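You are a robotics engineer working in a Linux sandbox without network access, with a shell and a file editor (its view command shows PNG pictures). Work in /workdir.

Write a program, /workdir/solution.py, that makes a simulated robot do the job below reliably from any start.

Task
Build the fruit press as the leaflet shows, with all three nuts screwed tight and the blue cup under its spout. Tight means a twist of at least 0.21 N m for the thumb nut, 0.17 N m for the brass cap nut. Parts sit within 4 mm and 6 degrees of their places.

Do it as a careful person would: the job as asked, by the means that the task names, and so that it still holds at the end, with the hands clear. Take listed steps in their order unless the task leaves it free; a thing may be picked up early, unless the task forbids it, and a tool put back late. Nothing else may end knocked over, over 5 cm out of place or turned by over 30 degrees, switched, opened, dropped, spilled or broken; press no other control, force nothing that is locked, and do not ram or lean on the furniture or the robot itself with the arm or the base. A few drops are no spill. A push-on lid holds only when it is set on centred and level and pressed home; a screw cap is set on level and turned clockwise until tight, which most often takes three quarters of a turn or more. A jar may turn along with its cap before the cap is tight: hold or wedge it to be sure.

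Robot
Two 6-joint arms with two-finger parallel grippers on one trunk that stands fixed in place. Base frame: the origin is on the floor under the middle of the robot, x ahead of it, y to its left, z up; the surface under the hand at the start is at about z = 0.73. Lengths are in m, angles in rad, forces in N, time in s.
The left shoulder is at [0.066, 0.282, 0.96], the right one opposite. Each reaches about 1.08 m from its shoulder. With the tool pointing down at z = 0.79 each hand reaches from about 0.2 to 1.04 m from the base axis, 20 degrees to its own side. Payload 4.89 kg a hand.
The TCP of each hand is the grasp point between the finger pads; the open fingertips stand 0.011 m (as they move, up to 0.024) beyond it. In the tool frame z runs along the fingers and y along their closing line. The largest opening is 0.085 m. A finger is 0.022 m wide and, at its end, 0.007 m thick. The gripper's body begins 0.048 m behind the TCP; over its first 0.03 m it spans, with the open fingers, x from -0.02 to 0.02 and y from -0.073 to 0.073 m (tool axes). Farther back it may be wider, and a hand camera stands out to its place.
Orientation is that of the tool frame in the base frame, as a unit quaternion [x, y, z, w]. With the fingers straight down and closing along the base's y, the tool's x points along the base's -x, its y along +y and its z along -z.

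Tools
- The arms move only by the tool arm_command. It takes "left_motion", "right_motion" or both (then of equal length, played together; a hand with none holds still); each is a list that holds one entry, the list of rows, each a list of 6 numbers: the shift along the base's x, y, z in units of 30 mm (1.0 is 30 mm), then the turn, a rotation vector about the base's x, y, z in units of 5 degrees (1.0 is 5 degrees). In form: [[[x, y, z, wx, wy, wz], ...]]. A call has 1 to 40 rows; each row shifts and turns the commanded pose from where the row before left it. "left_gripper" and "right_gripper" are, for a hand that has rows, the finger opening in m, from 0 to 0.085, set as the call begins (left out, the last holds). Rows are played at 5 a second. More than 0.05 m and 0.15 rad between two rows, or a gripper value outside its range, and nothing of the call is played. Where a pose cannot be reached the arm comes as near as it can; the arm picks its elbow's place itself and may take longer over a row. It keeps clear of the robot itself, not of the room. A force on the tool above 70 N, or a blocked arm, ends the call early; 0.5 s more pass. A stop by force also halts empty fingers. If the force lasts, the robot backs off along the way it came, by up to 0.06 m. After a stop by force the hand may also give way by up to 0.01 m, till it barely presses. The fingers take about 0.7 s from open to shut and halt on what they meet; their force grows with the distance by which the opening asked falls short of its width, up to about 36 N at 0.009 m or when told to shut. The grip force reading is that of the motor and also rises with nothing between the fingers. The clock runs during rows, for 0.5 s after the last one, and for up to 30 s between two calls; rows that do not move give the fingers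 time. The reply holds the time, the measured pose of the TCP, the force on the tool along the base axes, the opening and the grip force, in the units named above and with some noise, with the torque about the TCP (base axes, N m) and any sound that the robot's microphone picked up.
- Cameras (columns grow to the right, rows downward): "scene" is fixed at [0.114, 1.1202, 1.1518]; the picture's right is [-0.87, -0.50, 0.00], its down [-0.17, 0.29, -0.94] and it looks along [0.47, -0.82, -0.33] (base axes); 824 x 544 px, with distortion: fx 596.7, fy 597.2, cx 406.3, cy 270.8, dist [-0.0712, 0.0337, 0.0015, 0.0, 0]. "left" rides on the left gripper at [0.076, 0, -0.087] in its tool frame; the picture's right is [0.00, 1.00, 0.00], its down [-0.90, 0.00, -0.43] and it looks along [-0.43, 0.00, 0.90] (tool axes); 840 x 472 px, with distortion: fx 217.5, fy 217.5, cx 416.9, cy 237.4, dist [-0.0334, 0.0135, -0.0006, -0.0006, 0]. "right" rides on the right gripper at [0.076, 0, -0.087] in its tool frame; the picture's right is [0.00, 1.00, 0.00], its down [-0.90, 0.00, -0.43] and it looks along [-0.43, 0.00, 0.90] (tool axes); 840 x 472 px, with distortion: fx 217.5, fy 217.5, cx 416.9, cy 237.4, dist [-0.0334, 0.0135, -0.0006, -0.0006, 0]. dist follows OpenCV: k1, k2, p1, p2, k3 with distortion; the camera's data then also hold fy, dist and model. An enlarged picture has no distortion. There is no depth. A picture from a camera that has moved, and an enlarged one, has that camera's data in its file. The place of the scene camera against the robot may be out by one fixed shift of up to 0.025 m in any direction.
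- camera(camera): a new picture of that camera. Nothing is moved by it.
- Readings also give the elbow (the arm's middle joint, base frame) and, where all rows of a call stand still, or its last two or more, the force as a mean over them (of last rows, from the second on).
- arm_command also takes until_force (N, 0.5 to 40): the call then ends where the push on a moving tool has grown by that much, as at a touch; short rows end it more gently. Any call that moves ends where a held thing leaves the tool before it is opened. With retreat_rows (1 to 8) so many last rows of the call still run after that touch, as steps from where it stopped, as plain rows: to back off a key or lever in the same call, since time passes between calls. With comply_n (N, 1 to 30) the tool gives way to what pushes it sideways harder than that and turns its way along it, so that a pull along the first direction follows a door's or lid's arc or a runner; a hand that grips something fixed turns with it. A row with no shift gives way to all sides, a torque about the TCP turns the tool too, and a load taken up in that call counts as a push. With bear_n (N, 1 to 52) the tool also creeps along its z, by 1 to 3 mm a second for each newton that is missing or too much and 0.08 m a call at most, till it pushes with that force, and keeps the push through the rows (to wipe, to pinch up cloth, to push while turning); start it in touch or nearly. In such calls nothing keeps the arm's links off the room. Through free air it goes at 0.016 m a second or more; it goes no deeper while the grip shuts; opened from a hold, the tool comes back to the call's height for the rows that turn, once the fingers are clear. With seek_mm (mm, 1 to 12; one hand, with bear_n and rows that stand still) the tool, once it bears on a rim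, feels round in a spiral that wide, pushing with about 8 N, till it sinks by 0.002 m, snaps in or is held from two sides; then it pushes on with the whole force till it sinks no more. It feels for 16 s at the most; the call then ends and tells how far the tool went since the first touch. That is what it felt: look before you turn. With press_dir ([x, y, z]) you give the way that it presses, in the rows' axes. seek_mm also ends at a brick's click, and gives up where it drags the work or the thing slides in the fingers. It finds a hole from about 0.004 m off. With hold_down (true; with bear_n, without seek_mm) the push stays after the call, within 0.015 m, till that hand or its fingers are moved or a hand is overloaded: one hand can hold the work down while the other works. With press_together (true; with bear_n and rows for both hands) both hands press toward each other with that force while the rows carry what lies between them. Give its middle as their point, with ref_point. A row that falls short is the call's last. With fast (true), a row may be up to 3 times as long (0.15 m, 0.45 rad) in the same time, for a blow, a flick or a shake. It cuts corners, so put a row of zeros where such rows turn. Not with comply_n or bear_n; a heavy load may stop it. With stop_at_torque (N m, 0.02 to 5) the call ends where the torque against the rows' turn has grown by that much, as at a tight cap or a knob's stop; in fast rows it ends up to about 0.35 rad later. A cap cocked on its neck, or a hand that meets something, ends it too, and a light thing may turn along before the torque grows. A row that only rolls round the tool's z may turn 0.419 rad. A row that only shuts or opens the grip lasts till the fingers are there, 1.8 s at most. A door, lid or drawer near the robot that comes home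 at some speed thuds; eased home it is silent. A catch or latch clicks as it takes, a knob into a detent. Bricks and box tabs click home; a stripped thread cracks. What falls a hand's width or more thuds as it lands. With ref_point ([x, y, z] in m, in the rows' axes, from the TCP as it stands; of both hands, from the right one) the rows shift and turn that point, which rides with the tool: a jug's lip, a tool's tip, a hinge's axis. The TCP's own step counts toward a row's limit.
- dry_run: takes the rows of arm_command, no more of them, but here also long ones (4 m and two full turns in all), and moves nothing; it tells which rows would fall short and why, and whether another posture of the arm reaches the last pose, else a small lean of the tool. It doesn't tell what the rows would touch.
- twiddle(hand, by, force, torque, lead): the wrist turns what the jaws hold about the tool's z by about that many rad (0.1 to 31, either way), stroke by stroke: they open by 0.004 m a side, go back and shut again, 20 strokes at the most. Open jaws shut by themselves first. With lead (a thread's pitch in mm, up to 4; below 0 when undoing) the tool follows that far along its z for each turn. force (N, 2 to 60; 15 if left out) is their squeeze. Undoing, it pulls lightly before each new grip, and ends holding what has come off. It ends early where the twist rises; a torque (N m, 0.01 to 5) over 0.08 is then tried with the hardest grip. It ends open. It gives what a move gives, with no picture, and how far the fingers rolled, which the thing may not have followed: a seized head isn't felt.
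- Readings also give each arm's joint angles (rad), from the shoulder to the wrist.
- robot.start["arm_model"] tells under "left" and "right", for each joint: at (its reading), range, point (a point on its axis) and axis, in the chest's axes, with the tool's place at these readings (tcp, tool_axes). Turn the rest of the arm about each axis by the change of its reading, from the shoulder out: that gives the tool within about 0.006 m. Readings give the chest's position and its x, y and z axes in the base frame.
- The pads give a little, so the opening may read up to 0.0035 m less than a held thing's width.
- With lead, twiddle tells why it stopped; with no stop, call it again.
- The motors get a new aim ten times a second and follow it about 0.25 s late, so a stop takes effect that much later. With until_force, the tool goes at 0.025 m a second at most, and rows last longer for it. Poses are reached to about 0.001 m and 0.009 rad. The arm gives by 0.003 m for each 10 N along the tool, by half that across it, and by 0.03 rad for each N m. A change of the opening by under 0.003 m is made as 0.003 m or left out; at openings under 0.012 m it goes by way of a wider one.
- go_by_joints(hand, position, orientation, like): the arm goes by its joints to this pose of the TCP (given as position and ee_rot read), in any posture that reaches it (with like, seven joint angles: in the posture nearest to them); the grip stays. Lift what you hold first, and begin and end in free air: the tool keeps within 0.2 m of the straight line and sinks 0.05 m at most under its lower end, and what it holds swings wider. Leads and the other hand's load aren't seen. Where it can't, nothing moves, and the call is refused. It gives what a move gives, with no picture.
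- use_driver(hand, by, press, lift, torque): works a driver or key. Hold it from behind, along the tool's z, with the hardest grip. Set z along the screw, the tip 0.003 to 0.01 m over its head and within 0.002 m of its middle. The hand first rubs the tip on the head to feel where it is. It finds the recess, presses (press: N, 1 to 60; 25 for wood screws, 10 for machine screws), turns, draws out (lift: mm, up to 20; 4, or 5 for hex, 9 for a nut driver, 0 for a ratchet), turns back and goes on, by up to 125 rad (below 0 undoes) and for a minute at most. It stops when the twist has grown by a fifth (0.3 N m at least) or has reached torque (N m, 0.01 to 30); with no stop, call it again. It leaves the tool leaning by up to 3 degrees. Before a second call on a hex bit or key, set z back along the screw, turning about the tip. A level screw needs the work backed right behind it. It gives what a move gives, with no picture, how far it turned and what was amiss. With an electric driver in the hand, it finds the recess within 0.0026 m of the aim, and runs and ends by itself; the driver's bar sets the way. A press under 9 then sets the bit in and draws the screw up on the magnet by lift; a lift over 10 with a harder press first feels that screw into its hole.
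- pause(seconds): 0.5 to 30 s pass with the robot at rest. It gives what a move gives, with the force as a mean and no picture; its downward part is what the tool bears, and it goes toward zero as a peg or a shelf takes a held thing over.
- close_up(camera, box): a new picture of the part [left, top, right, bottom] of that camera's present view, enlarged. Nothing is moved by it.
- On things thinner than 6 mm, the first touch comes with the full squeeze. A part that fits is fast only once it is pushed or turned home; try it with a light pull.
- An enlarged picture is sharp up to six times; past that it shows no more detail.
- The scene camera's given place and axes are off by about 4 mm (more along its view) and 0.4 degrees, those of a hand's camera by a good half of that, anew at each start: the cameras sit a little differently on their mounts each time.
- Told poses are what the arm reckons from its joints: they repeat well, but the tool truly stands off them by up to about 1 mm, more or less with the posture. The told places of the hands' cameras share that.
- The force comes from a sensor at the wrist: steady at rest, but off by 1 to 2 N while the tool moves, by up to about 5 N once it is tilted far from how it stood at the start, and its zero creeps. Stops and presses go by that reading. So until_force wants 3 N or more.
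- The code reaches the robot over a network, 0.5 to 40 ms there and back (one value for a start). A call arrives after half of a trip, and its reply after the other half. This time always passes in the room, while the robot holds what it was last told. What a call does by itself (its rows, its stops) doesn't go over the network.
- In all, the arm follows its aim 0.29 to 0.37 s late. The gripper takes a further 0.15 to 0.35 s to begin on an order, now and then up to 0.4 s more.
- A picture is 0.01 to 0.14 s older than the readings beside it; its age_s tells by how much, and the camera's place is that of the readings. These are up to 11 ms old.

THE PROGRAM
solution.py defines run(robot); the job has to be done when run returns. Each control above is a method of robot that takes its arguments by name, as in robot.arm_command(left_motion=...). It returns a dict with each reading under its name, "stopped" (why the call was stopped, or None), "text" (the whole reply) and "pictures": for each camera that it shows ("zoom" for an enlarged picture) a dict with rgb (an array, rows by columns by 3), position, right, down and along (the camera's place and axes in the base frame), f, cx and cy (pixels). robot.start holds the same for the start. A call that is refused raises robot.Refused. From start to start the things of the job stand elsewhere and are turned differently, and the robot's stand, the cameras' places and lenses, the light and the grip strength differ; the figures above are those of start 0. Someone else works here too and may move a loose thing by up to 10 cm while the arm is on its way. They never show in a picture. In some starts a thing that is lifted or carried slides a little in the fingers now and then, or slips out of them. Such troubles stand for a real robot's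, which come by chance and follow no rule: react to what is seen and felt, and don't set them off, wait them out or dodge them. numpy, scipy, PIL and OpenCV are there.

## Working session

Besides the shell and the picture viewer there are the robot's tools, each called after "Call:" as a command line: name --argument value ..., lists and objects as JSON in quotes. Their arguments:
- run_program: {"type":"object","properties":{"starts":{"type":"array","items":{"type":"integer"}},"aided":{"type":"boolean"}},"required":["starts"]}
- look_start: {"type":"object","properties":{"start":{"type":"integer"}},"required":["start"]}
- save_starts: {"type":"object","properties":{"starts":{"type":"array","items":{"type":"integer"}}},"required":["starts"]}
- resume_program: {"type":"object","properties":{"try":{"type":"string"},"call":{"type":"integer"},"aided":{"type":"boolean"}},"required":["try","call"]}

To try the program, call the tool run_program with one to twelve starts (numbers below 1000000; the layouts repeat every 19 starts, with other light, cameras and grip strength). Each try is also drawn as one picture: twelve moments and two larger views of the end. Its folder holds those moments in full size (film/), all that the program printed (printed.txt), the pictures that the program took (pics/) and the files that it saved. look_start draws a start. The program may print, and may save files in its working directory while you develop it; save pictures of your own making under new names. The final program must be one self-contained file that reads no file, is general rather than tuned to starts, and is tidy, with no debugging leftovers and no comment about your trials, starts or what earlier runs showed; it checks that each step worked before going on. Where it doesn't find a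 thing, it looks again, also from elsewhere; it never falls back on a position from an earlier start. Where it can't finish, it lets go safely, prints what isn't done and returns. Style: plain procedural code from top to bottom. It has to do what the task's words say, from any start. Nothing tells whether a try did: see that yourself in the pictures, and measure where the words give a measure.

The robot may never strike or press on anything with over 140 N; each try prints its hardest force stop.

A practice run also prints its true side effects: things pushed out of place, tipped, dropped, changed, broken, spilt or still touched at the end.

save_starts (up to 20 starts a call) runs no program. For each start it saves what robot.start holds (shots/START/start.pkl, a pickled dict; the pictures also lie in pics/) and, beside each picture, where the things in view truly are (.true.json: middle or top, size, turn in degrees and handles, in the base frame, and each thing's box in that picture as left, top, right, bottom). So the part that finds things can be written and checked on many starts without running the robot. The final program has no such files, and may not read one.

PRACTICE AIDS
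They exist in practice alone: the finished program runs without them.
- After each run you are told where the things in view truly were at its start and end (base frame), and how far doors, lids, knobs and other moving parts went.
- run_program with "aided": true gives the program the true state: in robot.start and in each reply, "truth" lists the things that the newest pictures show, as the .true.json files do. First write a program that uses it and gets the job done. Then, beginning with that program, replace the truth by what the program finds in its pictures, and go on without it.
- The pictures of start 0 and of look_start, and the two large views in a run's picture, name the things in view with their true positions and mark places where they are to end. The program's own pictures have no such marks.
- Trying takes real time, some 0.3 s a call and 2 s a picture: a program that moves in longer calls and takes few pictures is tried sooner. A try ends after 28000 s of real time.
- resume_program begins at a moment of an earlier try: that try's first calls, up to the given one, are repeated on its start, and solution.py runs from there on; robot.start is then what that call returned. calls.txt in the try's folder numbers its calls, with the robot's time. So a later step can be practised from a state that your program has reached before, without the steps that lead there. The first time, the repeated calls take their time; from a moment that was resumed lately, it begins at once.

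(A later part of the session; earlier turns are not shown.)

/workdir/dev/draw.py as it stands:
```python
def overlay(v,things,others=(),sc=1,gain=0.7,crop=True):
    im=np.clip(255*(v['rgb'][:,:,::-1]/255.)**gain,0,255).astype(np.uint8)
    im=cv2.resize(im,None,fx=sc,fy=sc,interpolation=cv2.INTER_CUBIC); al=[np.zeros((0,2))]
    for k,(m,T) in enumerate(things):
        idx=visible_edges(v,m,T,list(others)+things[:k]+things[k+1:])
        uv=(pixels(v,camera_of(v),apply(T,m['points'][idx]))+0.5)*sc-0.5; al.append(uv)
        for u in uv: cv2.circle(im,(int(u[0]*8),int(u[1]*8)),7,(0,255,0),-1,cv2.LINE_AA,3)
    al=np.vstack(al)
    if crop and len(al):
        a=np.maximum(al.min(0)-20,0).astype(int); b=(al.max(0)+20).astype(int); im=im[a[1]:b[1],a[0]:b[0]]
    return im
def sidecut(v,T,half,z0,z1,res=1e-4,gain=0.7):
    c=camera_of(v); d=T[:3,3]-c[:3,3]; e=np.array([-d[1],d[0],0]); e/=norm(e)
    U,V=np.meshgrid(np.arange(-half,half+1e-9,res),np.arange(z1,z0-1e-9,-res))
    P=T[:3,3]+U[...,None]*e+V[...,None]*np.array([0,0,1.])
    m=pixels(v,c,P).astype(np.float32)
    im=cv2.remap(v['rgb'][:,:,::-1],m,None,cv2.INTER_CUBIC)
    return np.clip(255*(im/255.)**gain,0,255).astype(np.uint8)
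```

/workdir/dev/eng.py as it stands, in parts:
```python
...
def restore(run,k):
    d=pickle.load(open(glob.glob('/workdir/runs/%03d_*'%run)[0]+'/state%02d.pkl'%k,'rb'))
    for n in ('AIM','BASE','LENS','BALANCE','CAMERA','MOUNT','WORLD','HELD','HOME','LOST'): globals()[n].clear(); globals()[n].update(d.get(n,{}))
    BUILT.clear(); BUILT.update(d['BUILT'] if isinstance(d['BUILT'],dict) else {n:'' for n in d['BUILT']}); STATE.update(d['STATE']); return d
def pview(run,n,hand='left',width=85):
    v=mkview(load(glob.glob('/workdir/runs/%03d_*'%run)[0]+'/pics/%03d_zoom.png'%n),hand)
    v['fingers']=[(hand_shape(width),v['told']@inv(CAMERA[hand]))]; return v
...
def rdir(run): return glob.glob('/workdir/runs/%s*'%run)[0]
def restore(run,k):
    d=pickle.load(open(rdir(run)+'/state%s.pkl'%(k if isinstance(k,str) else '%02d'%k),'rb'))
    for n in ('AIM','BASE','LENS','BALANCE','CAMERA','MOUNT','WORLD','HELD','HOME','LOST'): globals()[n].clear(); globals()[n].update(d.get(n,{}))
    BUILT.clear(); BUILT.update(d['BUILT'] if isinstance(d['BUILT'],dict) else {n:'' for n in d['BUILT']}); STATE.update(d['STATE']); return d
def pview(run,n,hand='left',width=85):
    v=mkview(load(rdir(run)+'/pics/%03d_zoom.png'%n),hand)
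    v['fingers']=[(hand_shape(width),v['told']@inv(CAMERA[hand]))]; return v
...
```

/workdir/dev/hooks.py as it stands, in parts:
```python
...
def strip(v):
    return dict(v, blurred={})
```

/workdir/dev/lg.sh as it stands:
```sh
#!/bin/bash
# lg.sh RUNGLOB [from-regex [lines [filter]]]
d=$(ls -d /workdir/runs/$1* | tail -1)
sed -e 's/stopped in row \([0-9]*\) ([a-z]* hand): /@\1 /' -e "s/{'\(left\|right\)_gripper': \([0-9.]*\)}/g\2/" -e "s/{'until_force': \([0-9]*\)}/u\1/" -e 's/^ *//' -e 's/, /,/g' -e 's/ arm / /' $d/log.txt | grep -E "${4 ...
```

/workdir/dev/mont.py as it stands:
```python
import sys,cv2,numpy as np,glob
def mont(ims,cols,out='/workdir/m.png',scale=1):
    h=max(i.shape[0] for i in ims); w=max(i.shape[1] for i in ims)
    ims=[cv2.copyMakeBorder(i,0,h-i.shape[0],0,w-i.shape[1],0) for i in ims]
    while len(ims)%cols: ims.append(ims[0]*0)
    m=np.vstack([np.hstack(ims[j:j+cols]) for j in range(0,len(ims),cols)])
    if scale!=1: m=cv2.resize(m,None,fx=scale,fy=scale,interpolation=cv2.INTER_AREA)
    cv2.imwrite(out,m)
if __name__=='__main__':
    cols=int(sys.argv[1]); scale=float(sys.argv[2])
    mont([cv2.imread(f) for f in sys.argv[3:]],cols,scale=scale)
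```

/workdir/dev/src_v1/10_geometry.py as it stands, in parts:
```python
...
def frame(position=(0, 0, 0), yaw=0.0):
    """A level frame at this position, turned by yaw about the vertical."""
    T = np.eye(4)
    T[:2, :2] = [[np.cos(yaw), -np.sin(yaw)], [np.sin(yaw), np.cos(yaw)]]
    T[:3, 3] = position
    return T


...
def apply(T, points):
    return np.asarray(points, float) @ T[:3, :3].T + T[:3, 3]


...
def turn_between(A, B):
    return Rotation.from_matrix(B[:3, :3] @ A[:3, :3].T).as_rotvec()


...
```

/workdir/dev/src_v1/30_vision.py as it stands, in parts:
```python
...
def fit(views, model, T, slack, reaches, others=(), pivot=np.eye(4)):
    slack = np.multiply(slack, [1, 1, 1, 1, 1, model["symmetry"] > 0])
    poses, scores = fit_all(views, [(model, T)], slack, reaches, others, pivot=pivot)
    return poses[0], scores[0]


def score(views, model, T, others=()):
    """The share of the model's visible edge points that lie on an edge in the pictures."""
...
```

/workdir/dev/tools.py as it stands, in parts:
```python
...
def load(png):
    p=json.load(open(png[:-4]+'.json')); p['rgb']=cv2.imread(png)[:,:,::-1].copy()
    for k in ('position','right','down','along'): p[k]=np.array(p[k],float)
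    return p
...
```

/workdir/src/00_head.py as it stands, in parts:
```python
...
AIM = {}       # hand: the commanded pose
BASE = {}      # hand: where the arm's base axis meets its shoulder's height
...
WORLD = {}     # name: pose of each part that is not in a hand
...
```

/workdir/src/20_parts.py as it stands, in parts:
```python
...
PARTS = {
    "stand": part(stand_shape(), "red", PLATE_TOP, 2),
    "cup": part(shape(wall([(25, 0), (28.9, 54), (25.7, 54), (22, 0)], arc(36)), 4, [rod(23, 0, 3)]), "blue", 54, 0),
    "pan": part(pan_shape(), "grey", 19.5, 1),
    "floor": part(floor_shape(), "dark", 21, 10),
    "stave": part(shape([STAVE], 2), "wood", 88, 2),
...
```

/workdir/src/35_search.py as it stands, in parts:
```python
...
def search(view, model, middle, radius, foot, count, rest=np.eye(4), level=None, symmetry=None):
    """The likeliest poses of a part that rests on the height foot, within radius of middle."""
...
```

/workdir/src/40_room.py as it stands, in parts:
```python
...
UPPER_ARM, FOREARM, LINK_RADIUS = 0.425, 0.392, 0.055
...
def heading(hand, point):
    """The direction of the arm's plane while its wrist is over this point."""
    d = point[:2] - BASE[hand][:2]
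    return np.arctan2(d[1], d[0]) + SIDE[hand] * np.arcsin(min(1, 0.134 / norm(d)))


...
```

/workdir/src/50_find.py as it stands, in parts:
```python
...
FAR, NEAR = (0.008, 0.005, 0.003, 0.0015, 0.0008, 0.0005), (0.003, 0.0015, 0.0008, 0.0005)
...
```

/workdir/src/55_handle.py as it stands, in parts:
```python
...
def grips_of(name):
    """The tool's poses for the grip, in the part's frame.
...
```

```bash
cd /workdir && grep -H "blocked" runs/036_*/log.txt | cut -c10-130; cat > dev/t_a.py <<'EOF'
from eng import *
import re
for run in ('036_start26','036_start32','036_start37','036_start41'):
    L=open(rdir(run)+'/log.txt').read().split('\n')
    for l in L:
        if 'blocked' in l:
            n=int(l.split('#')[1].split()[0]); p=np.array(eval(re.search(r'(\[[^\]]*\]) F',l).group(1)))
            ss=sorted(int(f.split('stateS')[1][:-4]) for f in glob.glob(rdir(run)+'/stateS*.pkl')); restore(run,'S%d'%min(s for s in ss if s>=n))
            hand='left'; T=AIM[hand].copy(); T[:3,3]=p
            centre=T[:3,3]-0.242*T[:3,2]; ahead,left,up=frame(yaw=heading(hand,centre))[:3,:3].T
            inner=centre-0.1*ahead; outer=inner+0.127*left
            r,h=(outer-BASE[hand])@ahead,(outer-BASE[hand])@up; span=np.hypot(r,h)
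            rise_=np.arctan2(h,r)+np.arccos((UPPER_ARM**2+span**2-FOREARM**2)/(2*UPPER_ARM*span)); elbow=BASE[hand]+UPPER_ARM*(np.cos(rise_)*ahead+np.sin(rise_)*up)
            u=(elbow-outer)/norm(elbow-outer); w=np.cross(left,u); w*=np.sign(w[2])
            S=WORLD['stand']; out=[]
            for nm,q in (('screw',(0,0,.3)),('n-',(-.106,0,.241)),('n+',(.106,0,.241))):
                d=apply(S,q)-outer; out.append('%s u%.0f left%.0f w%.0f'%(nm,1000*d@u,1000*d@left,1000*d@w))
            print(run[4:],n,*out,'slope',round(np.degrees(np.arcsin(u[2]))),sep=' | ')
EOF
cd dev; python t_a.py; python - <<'EOF'
import pickle,glob
d=pickle.load(open(sorted(glob.glob('/workdir/shots/*/start.pkl'))[0],'rb'))
for k,v in d['arm_model']['left'].items(): print(k,v)
EOF
ls /workdir/runs/036_start37/film
```

```text
start26/log.txt:    #571 1222s arm l n=9 {'until_force': 4} [0.5928, -0.1088, 0.7933] F [-0.3, 0.1, 0.9] w 0.0445 0.1 sto
start26/log.txt:    #577 1229s arm l n=2  [0.5908, -0.0962, 0.7866] F [0.0, -0.3, 1.2] w 0.0445 0.0 stopped in row 2 (lef
start26/log.txt:    #578 1230s arm l n=9 {'until_force': 4} [0.5924, -0.1006, 0.7839] F [0.3, -0.2, 0.6] w 0.0445 0.1 sto
start26/log.txt:    #584 1240s arm l n=2  [0.5926, -0.0975, 0.7887] F [-0.1, -0.4, 1.3] w 0.0445 0.0 stopped in row 2 (le
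start26/log.txt:    #585 1242s arm l n=9 {'until_force': 4} [0.5925, -0.1, 0.7871] F [0.0, 0.1, 0.9] w 0.0445 0.1 stopped
start32/log.txt:    #403 650s arm l n=8 {'until_force': 4} [0.7006, 0.0507, 0.7892] F [-0.1, -0.7, -0.5] w 0.0441 0.1 sto
start37/log.txt:    #462 1137s arm l n=9 {'until_force': 4} [0.5325, -0.0971, 0.7854] F [1.0, 0.3, -0.5] w 0.0459 0.0 sto
start37/log.txt:    #469 1146s arm l n=8 {'until_force': 4} [0.533, -0.1048, 0.7919] F [0.1, -0.3, -0.3] w 0.0459 0.1 sto
start37/log.txt:    #475 1156s arm l n=2  [0.5305, -0.0942, 0.7854] F [0.1, -0.6, 0.3] w 0.0459 0.0 stopped in row 2 (lef
start37/log.txt:    #476 1158s arm l n=8 {'until_force': 4} [0.5314, -0.0949, 0.7845] F [0.0, -0.5, 0.2] w 0.0459 0.0 sto
start26 | 571 | screw u61 left65 w-45 | n- u-58 left88 w-38 | n+ u114 left42 w-151 | slope | 33
start26 | 577 | screw u54 left58 w-35 | n- u-65 left80 w-24 | n+ u104 left36 w-143 | slope | 35
start26 | 578 | screw u59 left60 w-35 | n- u-59 left82 w-24 | n+ u110 left38 w-143 | slope | 35
start26 | 584 | screw u55 left58 w-38 | n- u-64 left80 w-27 | n+ u106 left36 w-145 | slope | 35
start26 | 585 | screw u57 left60 w-37 | n- u-61 left82 w-27 | n+ u109 left37 w-145 | slope | 35
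start32 | 403 | screw u101 left-9 w-73 | n- u-10 left37 w-62 | n+ u141 left-55 w-177 | slope | 37
start37 | 462 | screw u46 left61 w-34 | n- u-69 left92 w-15 | n+ u87 left30 w-143 | slope | 39
start37 | 469 | screw u48 left65 w-42 | n- u-67 left97 w-26 | n+ u91 left34 w-150 | slope | 38
start37 | 475 | screw u43 left60 w-31 | n- u-72 left90 w-12 | n+ u83 left29 w-142 | slope | 40
start37 | 476 | screw u45 left60 w-32 | n- u-71 left91 w-12 | n+ u84 left29 w-142 | slope | 40
at [-0.0466, 0.10856, 0.0, 1.49418, 1.60239, 1.57027, -0.04643]
range [[-2.96706, 2.96706], [-1.65806, 1.95477], [0.0, 0.0], [0.03491, 2.86234], [-1.15192, 4.76475], [-2.96706, 2.96706], [-3.05433, 3.05433]]
point [[0.06, 0.42, 0.0], [0.0664, 0.2821, 0.0], [0.0664, 0.2821, 0.0], [0.1063, 0.4151, 0.4225], [0.4977, 0.4334, 0.41], [0.5036, 0.3065, 0.41], [0.6034, 0.3111, 0.3099]]
axis [[0.0, 0.0, -1.0], [-0.0465, 0.9989, 0.0], [0.0, 0.0, 0.0], [-0.0465, 0.9989, 0.0], [0.0465, -0.9989, 0.0], [0.9989, 0.0465, -0.0004], [0.0004, 0.0005, 1.0]]
slides [False, False, False, False, False, False, False]
tcp [0.6034, 0.311, 0.1679]
tool_axes [[-1.0, -0.0002, 0.0004], [-0.0002, 1.0, -0.0005], [-0.0004, -0.0005, -1.0]]
00_0s.png
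01_49s.png
02_106s.png
03_155s.png
04_221s.png
05_306s.png
06_381s.png
07_529s.png
08_772s.png
09_1005s.png
10_1190s.png
11_1421s.png
```

```bash
cd /workdir && W=170 bash dev/lg.sh 036_start30 'table' 42; echo ...; W=170 bash dev/lg.sh 036_start30 'STEP 17' 22; echo; W=170 bash dev/lg.sh 036_start37 '== floor' 12
```

```text
table 730.09 [0.1 -0.5 0.4 | -0.1 -0.0 -0.1] [-0.4 1.2 -6.6 | -0.1 -0.1 -0.2]
#43 118s r n=22  [0.3996,-0.6606,1.1406] F [-0.2,0.3,-0.4] w 0.0604 0.1 
#44 123s l n=22  [0.5548,0.0678,1.0002] F [-0.2,0.2,0.4] w 0.0852 0.0 
tray reaches in by 4.69
#46 125s l n=2 g0.026 [0.5548,0.0679,1.0003] F [-0.4,0.3,0.3] w 0.026 0.0 
#47 128s l n=12  [0.586,0.3338,1.0582] F [-0.1,-0.4,0.4] w 0.026 0.1 
#49 131s l n=7  [0.5667,0.2666,1.0077] F [-0.6,0.3,0.3] w 0.026 0.0 
measured stand [0.0 -0.1 -0.2 | 0.0 -0.1 -0.0] 0.68 z -0.24
levelled [-0.2 -0.0 -0.1 | 0.0 0.0 -0.1] 0.68
#51 133s l n=2  [0.5669,0.2664,0.9907] F [0.2,0.0,-0.1] w 0.026 0.0 
#52 142s l n=40 u4 [0.5674,0.2662,0.8353] F [-0.3,0.0,0.1] w 0.026 0.1 
#53 143s l n=4 u4 [0.5672,0.2661,0.8276] F [0.0,0.1,0.4] w 0.026 0.0 
at grip [0.5 -0.2 2.0 | 0.2 -0.1 0.1]
#54 145s l n=2 g0.0 [0.567,0.2658,0.8277] F [1.9,-3.2,0.6] w 0.0076 35.9 
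#55 147s l n=6  [0.5689,0.2746,0.8279] F [-5.3,-14.9,1.9] w 0.0076 35.4 
#56 149s l n=2 g0.026 [0.5689,0.2745,0.8279] F [0.0,-0.2,0.6] w 0.0264 0.1 
#57 154s l n=20  [0.5709,0.2793,1.0099] F [0.1,-0.2,0.0] w 0.0264 0.1 
#59 156s l n=7  [0.5911,0.3464,1.0598] F [-0.3,-0.3,0.6] w 0.0264 0.0 
measured stand [0.7 1.0 -1.3 | 0.6 -0.3 0.1] 0.68 z -0.15
levelled [0.5 1.1 -1.1 | 0.7 -0.2 0.0] 0.67
#61 160s l n=12  [0.555,0.0759,0.9996] F [-0.1,0.1,0.6] w 0.0264 0.0 
#62 162s l n=2 g0.085 [0.555,0.0759,0.9997] F [-0.1,-0.1,0.5] w 0.0852 0.1 
STEP 0 after call 63 real 245
== cup left call 63 rolls -0.07 -1.44
#64 164s l n=2 g0.076 [0.555,0.0759,0.9997] F [-0.1,-0.3,0.8] w 0.0764 0.1 
#65 169s l n=20  [0.3628,0.5456,0.8802] F [-0.1,0.2,0.5] w 0.0764 0.0 
#67 171s l n=7  [0.3979,0.4848,0.8299] F [0.2,-0.5,0.7] w 0.0764 0.0 
measured cup [0.1 -0.3 -0.7 | -0.0 -0.1 -0.0] 0.46 z 4.33
levelled [-0.0 -0.3 -0.6 | 0.0 0.0 0.0] 0.46
SETBACK the cup is not where it should be call 68
#69 175s l n=12  [0.4148,0.5269,1.0601] F [-0.3,-0.1,-0.1] w 0.0764 0.1 
#70 176s l n=2 g0.085 [0.4148,0.5269,1.06] F [0.0,0.0,-0.1] w 0.0852 0.1 
found again cup [421.58 504.41 735.09]
== cup left call 71 rolls -0.07 -1.44
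#72 178s l n=2 g0.076 [0.4148,0.5269,1.0601] F [0.1,0.1,0.3] w 0.0764 0.0 
#73 181s l n=11  [0.3867,0.5643,0.8796] F [0.1,0.3,-0.1] w 0.0764 0.1 
#75 183s l n=7  [0.4219,0.5045,0.8306] F [0.0,0.3,0.6] w 0.0764 0.1 
measured cup [-0.9 -0.1 0.2 | 0.0 0.4 0.0] 0.86 z 5.19
levelled [-0.5 -0.2 0.1 | 0.0 0.0 0.0] 0.85
#77 185s l n=2  [0.4211,0.5047,0.8134] F [-0.3,0.4,0.5] w 0.0764 0.0 
#78 187s l n=8 u4 [0.4209,0.5048,0.7907] F [-0.4,0.0,0.0] w 0.0764 0.1 
at grip [-0.2 0.5 0.4 | 0.1 -0.2 0.0]
#79 189s l n=2 g0.052 [0.421,0.5047,0.7909] F [-0.6,0.0,0.6] w 0.0569 17.1 
...
STEP 17 after call 495 real 1407
== thumb nut 1 left call 495 rolls -0.02 -0.09
#496 993s l n=22  [0.6474,-0.2352,0.8513] F [0.1,0.3,0.2] w 0.0432 0.0 
#498 996s l n=7  [0.5974,-0.2833,0.8011] F [0.0,0.1,0.3] w 0.0432 0.1 
measured thumb nut 1 [1.1 0.4 -3.1 | 9.7 0.5 0.0] 0.58 z 1.85
#500 997s l n=3  [0.5984,-0.2873,0.7804] F [0.3,-0.2,0.1] w 0.0432 0.0 
#501 999s l n=7 u4 [0.599,-0.288,0.7607] F [0.1,0.3,0.1] w 0.0432 0.0 
at grip [0.3 -0.1 -0.1 | -0.1 -0.4 0.1]
#502 1002s l n=2 g0.0 [0.5991,-0.288,0.7611] F [1.1,0.0,1.2] w 0.0293 35.8 
#503 1003s l n=5  [0.5981,-0.2873,0.7908] F [-0.4,-0.2,-0.6] w 0.0288 35.9 
SETBACK the left has no way there call 503
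SETBACK the thumb nut cannot be put back call 503
SETBACK the thumb nut cannot be put back call 503
SETBACK the thumb nut cannot be put back call 503
SETBACK the thumb nut cannot be put back call 503
SETBACK the thumb nut cannot be put back call 503
SETBACK the thumb nut cannot be put back call 503
GIVEUP 17 thumb nut
#504 1007s l n=40 u6 [0.5989,-0.2884,0.7672] F [0.6,-0.6,0.9] w 0.0288 35.9 @15 TOUCH
#505 1009s l n=2 g0.044 [0.5989,-0.2884,0.7672] F [-0.1,-0.3,0.2] w 0.0439 0.0 
#506 1011s l n=5  [0.5974,-0.2862,0.8042] F [0.1,-0.3,-0.5] w 0.0439 0.0 

== floor left call 86 rolls -0.09 -0.22
#87 178s l n=2 g0.011 [0.5201,0.1421,0.9247] F [0.2,-0.6,0.0] w 0.0109 0.0 
#88 183s l n=20  [0.2883,0.6281,0.8434] F [0.2,-1.0,0.3] w 0.0109 0.1 
#90 185s l n=7  [0.3441,0.5875,0.8009] F [0.2,-0.2,0.4] w 0.0109 0.0 
measured floor [-0.5 0.7 -0.3 | 0.1 0.1 -0.0] 0.46 z 4.65
levelled [-0.5 0.7 -0.5 | 0.0 0.0 -0.0] 0.46
#92 187s l n=2  [0.3437,0.5889,0.7836] F [0.3,-0.1,0.3] w 0.0109 0.1 
#93 189s l n=6 u4 [0.3435,0.5879,0.7728] F [-0.1,0.4,0.0] w 0.0109 0.0 @6 the force on the tool passed its limit at 70 N (the readings are from after the stop)
at grip [0.2 -0.3 0.5 | -0.1 0.2 -0.1]
#94 190s l n=2 g0.0 [0.3433,0.5878,0.7726] F [0.2,0.3,0.1] w 0.0051 33.7 
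#95 192s l n=5  [0.3432,0.5879,0.8026] F [0.2,-0.1,-2.5] w 0.0051 33.9 
#96 197s l n=24  [0.5383,0.2028,0.876] F [-0.1,0.0,-1.3] w 0.0051 33.8 
hold [0.1 -0.6 -0.5 | -0.5 -0.3 0.0] 0.55 [0.1 -0.6 -0.5 | -0.5 -0.3 0.0] 0.55
```

```bash
cd /workdir && for s in 26 27 29 30 31 32 33 34 35 37 41; do echo "--- $s"; sed -n '/^STEP 14/,/^STEP 15/p' runs/036_start$s/log.txt | grep -E 'hold|support|down|measured|levelled|misfit|SETB|found' | sed -e 's/^ *//' -e 's/plunger //' -e 's/\(hold [^]]*\] [0-9.]*\).*/\1/' | cut -c1-64 | tail -n +3 | tr '\n' ';' | cut -c1-700; echo; done
```

```text
--- 26
found again [660.3  382.04 735.09];measured [-0.0 0.1 0.2 | -0.0 -0.1 0.0] 0.56 z 5.22;levelled [-0.1 0.2 0.2 | 0.0 0.0 -0.0] 0.56;hold [-0.8 0.5 0.2 | 0.2 0.4 -0.0] 0.56;support floor [0.4 -0.6 0.0 | 0.0 0.0 -0.8] 0.52;down [1.0 0.5 0.3 | -0.1 -0.3 0.0];measured [1.5 -0.1 0.0 | -0.1 -0.1 0.0] 0.58 z 95.05;levelled [1.3 -0.0 0.0 | 0.0 0.0 -0.0] 0.58;misfit 0.34;

--- 27
hold [-0.2 -0.8 0.0 | -0.2 -1.1 -0.0] 0.5;support floor [1.4 1.5 0.0 | 0.0 0.0 0.8] 0.48;down [0.3 -0.0 -0.0 | 0.5 -0.0 0.1];measured [1.6 0.3 -0.5 | -0.0 -0.2 0.0] 0.56 z 94.52;levelled [1.4 0.3 -0.5 | 0.0 0.0 0.0] 0.56;misfit 0.38;

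--- 29
hold [1.3 -0.4 -1.0 | -0.4 -1.0 0.0] 0.46;support floor [0.4 -0.2 0.0 | 0.0 0.0 0.1] 0.49;down [0.2 -0.1 -1.2 | -0.4 0.7 -0.0];measured [0.3 -0.4 -0.2 | 0.0 -0.2 -0.0] 0.58 z 94.82;levelled [0.2 -0.4 -0.2 | 0.0 0.0 0.0] 0.57;misfit 0.12;

--- 30
hold [0.2 -1.4 0.1 | -0.1 -0.5 -0.0] 0.46;support floor [-1.6 -0.1 0.0 | 0.0 0.0 -7.4] 0.52;down [0.9 -0.7 0.1 | -0.1 -0.3 0.1];measured [1.9 0.5 -0.4 | -0.1 -0.2 0.0] 0.58 z 94.63;levelled [1.8 0.5 -0.4 | 0.0 0.0 0.0] 0.57;misfit 0.47;

--- 31
hold [-0.3 -1.2 -0.3 | -0.0 0.1 0.0] 0.45;support floor [-1.1 -0.3 0.0 | 0.0 0.0 -0.0] 0.46;down [0.7 -0.1 -0.3 | 0.9 -0.1 -0.2];measured [1.1 1.6 0.2 | -0.0 -0.2 -0.0] 0.59 z 95.24;levelled [0.9 1.6 0.2 | 0.0 0.0 -0.0] 0.59;misfit 0.46;

--- 32
hold [0.1 0.2 -0.5 | -0.1 -1.0 0.0] 0.59;support floor [0.1 0.2 0.0 | 0.0 0.0 -0.6] 0.48;down [1.0 0.2 -0.4 | -0.1 -0.2 -0.7];measured [2.0 -0.2 -0.3 | -0.1 -0.2 -0.0] 0.57 z 94.74;levelled [1.9 -0.1 -0.1 | 0.0 0.0 0.0] 0.57;misfit 0.48;

--- 33
hold [1.8 -0.3 -0.4 | -0.3 -1.1 0.0] 0.54;support floor [0.7 -0.4 0.0 | 0.0 0.0 -0.5] 0.48;down [1.0 -0.1 69.5 | -0.6 0.5 0.2];hold [-2.1 -0.9 1.1 | 0.3 0.8 -0.0] 0.45;support floor [0.3 1.1 0.0 | 0.0 0.0 0.3] 0.5;down [-0.1 -0.6 0.3 | -0.1 0.4 -0.1];measured [1.1 0.2 -0.4 | -0.1 -0.1 0.0] 0.57 z 94.55;levelled [1.0 0.3 -0.5 | 0.0 0.0 0.0] 0.56;misfit 0.28;

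--- 34
hold [0.7 0.2 0.0 | 0.0 -1.0 0.0] 0.54;support floor [1.3 2.2 0.0 | 0.0 0.0 -0.4] 0.52;down [0.2 0.2 -0.0 | -0.1 -0.0 0.5];measured [1.1 -0.2 -0.0 | 0.0 -0.0 0.0] 0.59 z 94.98;levelled [1.0 -0.2 -0.0 | 0.0 0.0 0.0] 0.59;misfit 0.26;

--- 35
hold [1.8 -0.2 -0.3 | -0.1 -1.6 -0.0] 0.54;support floor [-0.4 1.5 0.0 | 0.0 0.0 -0.5] 0.55;down [0.6 -0.0 -0.5 | -0.2 -0.5 -0.3];measured [1.7 -0.1 -0.1 | 0.0 -0.2 0.0] 0.61 z 94.88;levelled [1.4 -0.1 -0.2 | 0.0 0.0 0.0] 0.59;misfit 0.36;

--- 37
hold [1.0 -0.9 -0.2 | -0.5 -1.3 0.0] 0.5;support floor [-0.5 0.4 0.0 | 0.0 0.0 7.6] 0.58;down [1.0 -0.6 -0.5 | -0.3 0.2 0.3];measured [2.2 -0.7 -0.2 | -0.0 -0.2 0.0] 0.6 z 94.76;levelled [2.0 -0.7 -0.3 | 0.0 0.0 0.0] 0.6;misfit 0.54;

--- 41
hold [-0.8 0.4 0.1 | -0.1 -0.6 0.0] 0.57;support floor [0.6 -0.7 0.0 | 0.0 0.0 -0.4] 0.54;down [0.5 -0.2 -0.2 | -0.1 -0.3 -0.1];measured [2.2 -0.4 -0.4 | 0.0 -0.2 0.0] 0.58 z 94.62;levelled [2.0 -0.4 -0.4 | 0.0 0.0 0.0] 0.57;misfit 0.51;
```

```bash
cd /workdir && for d in runs/036_* runs/027_*; do sed -n '/^== floor/,/^STEP 3/p' $d/log.txt | grep -E -B1 -A8 'at grip' | grep -E 'until_force.: 4|at grip|hold' | head -3 | sed -e 's/.*n=\([0-9]*\).*\] w [0-9.]* [0-9.]*/n\1/' -e 's/stopped in row//' -e 's/(left hand): //' -e 's/\(hold [^]]*\]\).*/\1/' | cut -c1-50 | tr '\n' ' '; echo; done; echo; for s in 26 27 29 30 31 32 33 34 35 37 41; do sed -n '/^STEP 13/,/^STEP 14/p' runs/036_start$s/log.txt | grep -E 'support|down|measured|misfit|SETB|found' | sed -e 's/^ *//' -e 's/hoop //' -e 's/ z .*//' | cut -c1-64 | tail -n +2 | tr '\n' ';' | cut -c1-500; echo; done
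```

```text
n6  6 TOUCH   at grip [-0.5 -0.1 0.2 | 0.0 -0.1 -0.0]   hold [-0.4 -0.3 -0.3 | -0.7 0.2 0.1] 
n6  6 TOUCH   at grip [-0.4 0.2 0.3 | -0.0 0.3 0.0]   hold [-0.2 -0.3 0.3 | -0.1 -0.2 0.0] 
n6  6 TOUCH   at grip [-0.4 0.0 -0.1 | 0.1 0.2 -0.4]   hold [0.3 -0.2 -0.1 | -0.0 -0.5 0.0] 
n6  6 TOUCH   at grip [-0.6 -0.0 0.5 | 0.2 -0.1 0.1]   hold [0.3 0.5 -0.9 | 0.4 -0.2 0.0] 
n6  6 TOUCH   at grip [0.2 -0.0 -0.1 | 0.0 -0.0 -0.2]   hold [-0.4 -0.7 -0.1 | 0.1 -0.0 0.1] 
n6  6 TOUCH   at grip [-0.1 -0.2 0.2 | 0.1 0.1 -0.1]   hold [-0.1 -0.4 -0.1 | -1.1 -0.4 -0.0] 
n6  6 TOUCH   at grip [0.2 -0.1 0.4 | -0.1 0.0 0.1]   hold [0.3 0.1 -0.3 | 0.1 -0.1 -0.0] 
n6  6 TOUCH   at grip [-0.1 -0.4 -0.2 | 0.1 -0.1 -0.1]   hold [0.6 -1.3 -1.8 | -1.1 -2.9 1.2] 
n6  6 TOUCH   at grip [0.5 0.1 -0.3 | -0.1 0.0 -0.3]   hold [-0.0 -0.4 1.2 | 0.2 2.6 -0.6] 
n6  6 the force on the tool passed its limit at 70   at grip [0.2 -0.3 0.5 | -0.1 0.2 -0.1]   hold [0.1 -0.6 -0.5 | -0.5 -0.3 0.0] 
n6  6 TOUCH   at grip [0.0 -0.0 0.1 | -0.2 0.1 -0.1]   hold [-0.3 0.1 -0.4 | -0.1 -0.1 0.3] 
n6  6 TOUCH   at grip [-0.2 0.0 -0.0 | -0.3 -0.1 -0.1]   hold [-0.1 1.3 0.0 | 0.2 -0.3 -0.0] 

n6  6 TOUCH   at grip [-0.0 -0.7 0.1 | -0.0 0.0 0.1]   hold [-0.4 0.3 1.5 | 0.1 -1.6 0.2] 



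n6  6 TOUCH   at grip [0.2 -0.4 -0.2 | -0.3 -0.2 0.2]   hold [-0.4 -0.2 0.2 | -0.1 -0.5 0.1] 



support floor [-1.9 -0.7 0.0 | 0.0 0.0 -1.8] 0.44;down [-0.2 -0.2 10.8 | 0.1 -0.0 -0.3];measured [-2.6 5.0 7.1 | -4.2 -2.5 -0.0] 0.77;misfit 2.46;down [-1.7 2.3 11.1 | -3.3 -2.1 -0.6];down [2.2 0.3 1.1 | 0.7 0.2 -0.5];measured [-0.6 4.1 1.1 | -0.6 -0.5 0.0] 0.76;misfit 1.08;down [0.1 -0.3 1.1 | 0.1 -0.5 0.1];measured [1.0 0.5 0.5 | 0.1 -0.3 0.0] 0.71;misfit 0.29;

support floor [-1.4 1.0 0.0 | 0.0 0.0 -2.1] 0.43;down [0.7 -0.4 11.1 | -0.0 0.0 0.2];measured [-1.8 7.1 4.8 | -5.7 -2.6 0.0] 0.77;misfit 2.41;down [-1.3 2.0 6.9 | -3.8 -1.7 0.4];down [-0.2 -0.1 1.0 | 0.9 0.3 0.3];measured [-1.3 0.2 1.4 | 0.0 -2.1 -0.0] 0.66;misfit 0.73;down [-1.5 0.5 1.8 | 0.5 -2.1 0.3];down [0.4 0.6 2.2 | 0.5 -0.4 0.3];measured [1.1 2.6 1.1 | -1.4 0.5 0.0] 0.64;misfit 0.82;down [1.1 1.3 2.3 | -0.4 0.6 0.4];down [0.1 -0.1 1.1 | 0.5 -0.0 0.4];measured [0.9 1.2 0.6 | -0.6 -0.0 0.0

support floor [-1.6 -0.6 0.0 | 0.0 0.0 2.1] 0.45;down [0.6 0.5 9.7 | -0.1 0.4 0.0];measured [-0.6 -4.5 5.8 | 4.3 -1.9 0.0] 0.73;misfit 2.17;down [-1.0 -2.8 9.8 | 3.7 -1.2 0.1];down [0.0 0.2 3.1 | -0.6 0.5 0.0];measured [-0.2 -3.9 1.4 | 1.3 -1.1 0.0] 0.72;misfit 1.1;down [0.1 -1.0 2.7 | 0.6 -0.4 0.0];down [0.4 0.3 1.4 | -0.4 0.7 0.0];measured [-0.1 -1.2 0.6 | 0.3 -0.8 -0.0] 0.71;misfit 0.35;

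support floor [-1.5 1.2 0.0 | 0.0 0.0 -1.6] 0.46;down [0.3 -0.2 11.0 | -0.1 0.1 0.1];measured [-4.0 3.1 7.2 | -2.6 -4.2 0.0] 0.77;misfit 2.49;down [-2.7 1.3 10.8 | -2.2 -3.1 0.3];down [2.4 -0.7 6.9 | -0.6 0.3 -0.2];measured [4.6 0.2 3.7 | -3.2 2.6 -0.0] 0.78;misfit 1.62;down [1.3 2.4 6.7 | -2.7 1.3 0.1];down [0.6 0.2 3.8 | 0.1 -0.7 0.3];measured [0.9 2.8 1.5 | -1.9 -0.1 -0.0] 0.76;misfit 0.89;down [-0.5 1.0 2.2 | -0.9 0.0 -0.0];down [-0.1 -0.4 1.3 | 0.5 0.0 -0.0];measured [-0.4 0.4 1.7 | -0.8 -1

support floor [0.5 0.7 0.0 | 0.0 0.0 -1.5] 0.5;down [0.2 0.1 11.6 | -0.1 0.0 0.1];measured [-5.9 0.9 6.2 | -1.4 -4.9 0.0] 0.71;misfit 2.33;down [-2.7 0.7 10.2 | -1.4 -3.5 -0.0];down [-0.3 -0.3 1.4 | 0.2 1.0 0.1];measured [-4.3 -0.1 0.7 | -0.3 -0.6 0.0] 0.74;misfit 1.09;down [-0.4 -0.1 1.4 | 0.7 -0.0 -0.2];measured [-1.8 0.2 0.7 | -0.1 -0.4 -0.0] 0.77;misfit 0.51;

support floor [-1.6 -0.6 0.0 | 0.0 0.0 1.0] 0.41;down [-0.1 0.4 10.9 | -0.3 0.3 -0.5];measured [-3.2 1.5 0.4 | 0.0 -0.4 0.0] 0.76;misfit 0.93;down [-0.8 0.1 0.5 | 0.0 0.1 -0.5];measured [-1.7 1.0 0.2 | -0.5 -0.5 0.0] 0.76;misfit 0.51;

support floor [-1.8 -0.2 0.0 | 0.0 0.0 1.7] 0.44;down [-0.4 0.1 10.2 | -0.2 0.5 -0.1];measured [-4.1 0.5 0.3 | 0.3 -0.4 -0.0] 0.69;misfit 1.05;down [-0.1 -0.1 0.0 | -0.2 0.6 -0.3];measured [-1.4 -0.3 0.2 | 0.0 -0.2 0.0] 0.69;misfit 0.38;

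SETBACK the is not where it should be call 312;found again [445.06 575.37 735.09];measured [0.2 0.1 0.0 | 0.1 0.0 -0.0] 0.74;support floor [-1.4 0.2 0.0 | 0.0 0.0 -0.1] 0.51;down [0.2 -0.2 10.2 | 0.0 0.3 0.3];measured [4.2 1.0 0.8 | -0.5 0.4 -0.0] 0.78;misfit 1.11;down [0.9 -0.1 0.9 | -0.2 0.3 0.4];measured [0.2 1.7 0.7 | -0.8 0.1 -0.0] 0.8;misfit 0.46;

support floor [-0.7 -1.4 0.0 | 0.0 0.0 1.9] 0.53;down [0.0 -0.7 9.6 | -0.8 0.6 0.1];measured [-6.1 2.0 0.9 | 0.2 -0.2 -0.0] 0.79;misfit 1.66;down [0.2 0.7 1.7 | 0.4 0.8 0.3];measured [-1.9 1.1 0.5 | -0.0 -0.8 0.0] 0.71;misfit 0.61;down [-0.4 -0.3 0.5 | 0.4 0.8 0.4];measured [-1.1 0.4 1.0 | 0.3 -0.4 -0.0] 0.72;misfit 0.43;

support floor [-0.4 1.4 0.0 | 0.0 0.0 -2.1] 0.51;down [0.5 0.5 10.4 | 0.2 0.6 0.6];measured [-4.8 2.4 0.1 | -0.3 -0.5 -0.0] 0.81;misfit 1.38;down [-0.3 -0.0 0.3 | -0.0 0.6 0.6];measured [-0.8 0.7 0.2 | -0.3 -0.5 -0.0] 0.77;misfit 0.3;

support floor [-1.8 -0.1 0.0 | 0.0 0.0 1.5] 0.53;down [0.4 0.3 9.8 | 0.6 0.8 0.4];measured [1.8 3.8 3.0 | -2.0 2.2 0.0] 0.59;misfit 1.38;down [1.5 0.5 3.8 | -0.9 2.0 0.5];down [0.8 -0.2 0.2 | 1.0 -0.3 0.4];measured [0.5 1.0 0.5 | -0.4 -0.2 -0.0] 0.73;misfit 0.31;
```

```bash
cd /workdir && for x in 26:473 34:312 37:427 41:444; do s=${x%:*}; n=${x#*:}; grep -B3 -A4 "SETBACK.*call $n" runs/036_start$s/log.txt | grep -vE '^ *#' | cut -c1-100; done; echo; sed -n '/^STEP 18/,/^STEP 19/p' runs/036_start31/log.txt | grep -E 'hold|support|down|measured|misfit|SETB|==' | sed -e 's/\(hold [^]]*\] [0-9.]*\).*/\1/' | cut -c1-80; for s in 26 27 29 30 32 33 34 35 37 41; do sed -n '/^STEP 18/,/^STEP 19/p' runs/036_start$s/log.txt | grep -E 'hold|down|misfit' | sed -e 's/\(hold [^]]*\] [0-9.]*\).*/\1/' | tr '\n' ' '; echo; done
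```

```text
  measured plunger [-1.2 -3.1 0.5 | -3.1 0.2 0.0] 0.07 z 5.48
SETBACK the plunger is not where it should be call 473
  found again plunger [660.3  382.04 735.09]
== plunger left call 476 rolls 0.1 -0.13
  measured hoop [-0.0 0.1 0.3 | 0.1 0.1 -0.0] 0.38 z 5.31
  levelled [0.0 0.1 0.3 | 0.0 0.0 -0.0] 0.38
SETBACK the hoop is not where it should be call 312
  found again hoop [445.06 575.37 735.09]
== hoop left call 315 rolls -0.06 -0.8
  measured thumb nut 1 [-0.6 0.2 -2.3 | -0.6 0.8 -0.0] 0.26 z 2.68
  levelled [-0.3 0.3 -2.5 | 0.0 0.0 0.0] 0.25
SETBACK the thumb nut is not where it should be call 427
  found again thumb nut 1 [ 584.15 -297.4   735.09]
  measured thumb nut 0 [0.1 -1.0 -1.2 | -0.9 0.4 0.0] 0.23 z 3.83
  levelled [0.2 -0.5 -0.7 | 0.0 0.0 0.0] 0.23
SETBACK the thumb nut is not where it should be call 444
  found again thumb nut 0 [ 640.3  -195.01  735.19]

== handwheel right call 455 rolls 0.24 0.02
  measured handwheel [-0.4 -0.3 -0.2 | 0.3 -0.1 0.1] 0.72 z 4.77
  hold [-0.7 0.0 -0.1 | -0.1 0.1 -2.0] 0.57
  support crossbar [-0.2 0.3 0.0 | 0.0 0.0 -0.1] 0.62
  down [0.5 0.1 4.5 | -0.0 -0.4 -0.2]
  hold [0.1 -0.3 0.3 | 0.1 -0.1 0.1] 0.59
  support crossbar [0.2 0.1 0.0 | 0.0 0.0 -0.0] 0.63
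  down [0.4 -0.4 4.8 | -0.1 -0.3 0.1]
  hold [-0.3 -0.1 -0.2 | -0.0 0.0 -0.0] 0.6
  support crossbar [-0.2 -0.1 0.0 | 0.0 0.0 -0.0] 0.63
  down [1.4 -0.3 4.9 | 0.1 -0.5 0.0]
  hold [0.1 0.5 0.1 | 0.0 -0.0 0.1] 0.59
  support crossbar [0.2 0.0 0.0 | 0.0 0.0 0.0] 0.63
  down [-0.5 0.0 4.9 | -0.2 -0.2 0.1]
  hold [-0.1 -0.6 -0.2 | 0.1 -0.1 0.0] 0.59
  support crossbar [-0.2 -0.4 0.0 | 0.0 0.0 -0.0] 0.63
  down [0.3 0.7 4.7 | 0.1 -0.6 0.2]
  hold [0.1 0.4 -0.1 | -0.1 0.1 -0.2] 0.58
  support crossbar [0.1 0.2 0.0 | 0.0 0.0 -0.0] 0.63
  down [1.0 0.0 11.5 | -0.4 -0.1 -0.1]
SETBACK the handwheel does not go down to its place call 507
  hold [0.3 -0.1 0.2 | -0.1 0.1 -0.1] 0.62
  down [0.6 0.9 1.8 | -0.5 -0.7 -0.2]
== handwheel right call 514 rolls 0.24 0.02
  measured handwheel [-0.8 -0.1 -1.7 | 0.8 0.6 2.1] 0.71 z 4.9
  hold [-1.5 -0.6 -0.2 | -0.0 0.0 -0.4] 0.74
  support crossbar [0.1 0.1 0.0 | 0.0 0.0 0.0] 0.62
  down [-0.3 -0.1 -0.8 | -0.3 -0.6 -0.3]
  measured handwheel [-0.0 0.1 -0.7 | 0.4 -0.1 0.1] 0.75 z 271.83
  misfit handwheel 0.18
  hold [-1.3 0.0 -0.7 | -0.0 0.1 -0.3] 0.71   down [0.1 0.3 -1.4 | -0.2 -0.1 0.1]   misfit handwheel 0.2 
  hold [-0.4 -0.1 0.1 | -0.0 0.0 -0.1] 0.7   down [0.2 -0.0 -0.7 | 0.0 -0.1 0.1]   misfit handwheel 0.12 
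  hold [0.5 -0.0 0.6 | 0.0 0.1 -0.1] 0.73   down [-0.1 0.2 -0.1 | -0.1 0.2 -0.5]   misfit handwheel 0.07 

  hold [-0.2 0.1 -0.4 | 0.1 0.2 -0.3] 0.77   down [-0.1 0.2 1.4 | 0.0 0.3 0.0]   misfit handwheel 0.52 
  hold [0.1 0.5 -0.2 | 0.2 0.2 -0.1] 0.74   down [0.3 0.1 -0.5 | -0.1 -0.2 0.0]   misfit handwheel 0.03 
  hold [-0.3 -0.9 0.3 | -0.3 0.3 0.3] 0.75   down [0.2 0.1 -0.8 | 0.2 -0.1 -0.0]   misfit handwheel 0.13 
  hold [0.8 -1.1 0.7 | 0.3 -0.3 -0.0] 0.72   down [-0.4 0.2 -0.6 | -0.4 0.1 0.3]   misfit handwheel 0.2 
  hold [-0.1 -0.9 -0.1 | -0.1 0.2 -0.0] 0.72   down [0.0 0.3 -0.4 | -0.3 0.1 -0.3]   misfit handwheel 0.17 
  hold [-1.2 -0.6 -0.1 | -0.0 0.1 -0.2] 0.72   down [-0.1 -0.3 0.7 | 0.1 0.4 -0.2]   misfit handwheel 0.33 
```

```bash
cd /workdir && ls runs/036_start31/ov | grep -i holdhandw | head -3; ls runs/036_start39/ov | grep -i holdstave | head -3; python dev/mont.py 2 0.8 runs/036_start31/ov/$(ls runs/036_start31/ov | grep -i holdhandw | head -1) runs/036_start31/ov/$(ls runs/036_start31/ov | grep -i holdhandw | tail -1) runs/036_start39/ov/$(ls runs/036_start39/ov | grep -i holdstave | head -1) runs/036_start39/ov/$(ls runs/036_start39/ov | grep -i setstave | head -1); grep -h -A0 "hold " runs/036_start*/log.txt | wc -l; for d in runs/036_*; do sed -n '/^STEP 3 /,/^STEP 13/p' $d/log.txt | awk '/^==/{f=1} /hold/&&f{f=0; print}' ; done | sed 's/[][|]//g' | awk '{n++; for(i=2;i<=7;i++){s[i]+=$i;q[i]+=$i*$i; if($i>M[i])M[i]=$i; if($i<m[i])m[i]=$i}} END{for(i=2;i<=7;i++) printf "%.2f sd %.2f [%.1f %.1f]\n", s[i]/n, sqrt(q[i]/n-(s[i]/n)^2), m[i], M[i]}'
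```

```text
0467_holdhandwheel_0.jpg
0474_holdhandwheel_0.jpg
0481_holdhandwheel_0.jpg
0117_holdstave9_0.jpg
0124_holdstave9_0.jpg
0131_holdstave9_0.jpg
613
-0.93 sd 1.08 [-4.7 0.7]
-0.08 sd 1.14 [-3.2 3.8]
0.45 sd 0.89 [-2.2 3.6]
-0.13 sd 0.52 [-1.3 1.8]
0.30 sd 0.54 [-0.9 1.9]
0.00 sd 0.00 [0.0 0.0]
```

View /workdir/m.png

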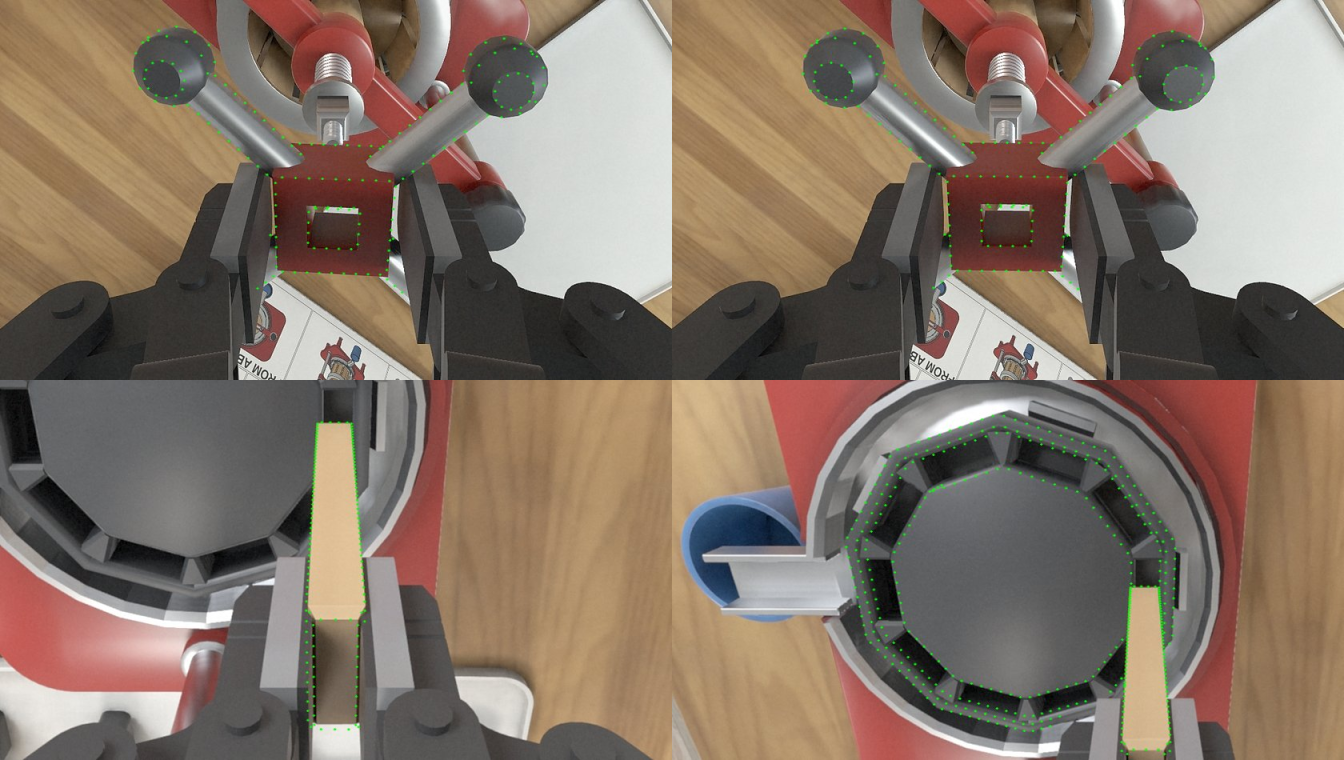

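```bash
cd /workdir/dev && cat > t_hold.py <<'EOF'
from eng import *
import re,os
def holds(run,kind,w):
    L=open(rdir(run)+'/log.txt').read().split('\n'); out=[]; step=None; first=False
    for l in L:
        if l.startswith('STEP'): step=int(l.split()[1])
        if l.startswith('=='): hand=l.split()[-6]; first=l[3:].startswith(kind)
        m=re.match(r' *#(\d+) ',l)
        if m: n=int(m.group(1))
        if 'at grip' in l: g=np.array(re.findall(r'-?[\d.]+',l),float)
        if l.strip().startswith('hold') and first: first=False; out.append((step,hand,n+1,g))
    return out
if __name__=='__main__':
  R=[]; ims=[]
  for run in sorted(glob.glob('/workdir/runs/036_*')):
    run=os.path.basename(run); rows=[]
    for step,hand,n,g in holds(run,'stave',9)[:4]:
        restore(run,step); v=pview(run,n,hand,9); tl=v['fingers'][0][1]
        hold=inv(grips_of('stave')[0]); hold=frame((0,0,g[2]/1000))@hold; before=tl@hold; m=PARTS['stave']; pinch=inv(hold)@frame((0,0,0.015))
        T,q=fit([v],m,before,(0.001,0.001,0.003,0,0.05,0),NEAR,[],pinch)
        T2,q2=fit([v],m,before,(0.0005,0.0005,0.0005,0,0.005,0),NEAR[1:],[],pinch)
        d=inv(tl)@T; e=np.r_[(d-hold)[:3,3]*1000,np.degrees(turn_between(hold,d))[1]]
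        rows.append(np.r_[e,q,q2,score([v],m,before)])
        if len(ims)<3 and not rows[1:]: ims.append(cv2.resize(overlay(v,[(m,before)],[],crop=False)[20:460,330:510],None,fx=2,fy=2))
    R+=rows; print(run,np.mean(rows,0).round(2),np.std(rows,0).round(2)[:4])
  print(np.mean(R,0).round(2),np.std(R,0).round(2)); cv2.imwrite('/workdir/m.png',np.hstack(ims))
EOF
python t_hold.py
```

```text
Traceback (most recent call last):
  File "/workdir/dev/t_hold.py", line 18, in <module>
    restore(run,step); v=pview(run,n,hand,9); tl=v['fingers'][0][1]
                         ~~~~~^^^^^^^^^^^^^^
  File "/workdir/dev/eng.py", line 29, in pview
    v=mkview(load(rdir(run)+'/pics/%03d_zoom.png'%n),hand)
             ~~~~^^^^^^^^^^^^^^^^^^^^^^^^^^^^^^^^^^^
  File "/workdir/dev/tools.py", line 5, in load
    p=json.load(open(png[:-4]+'.json')); p['rgb']=cv2.imread(png)[:,:,::-1].copy()
                ~~~~^^^^^^^^^^^^^^^^^^
FileNotFoundError: [Errno 2] No such file or directory: '/workdir/runs/036_start26/pics/117_zoom.json'
```

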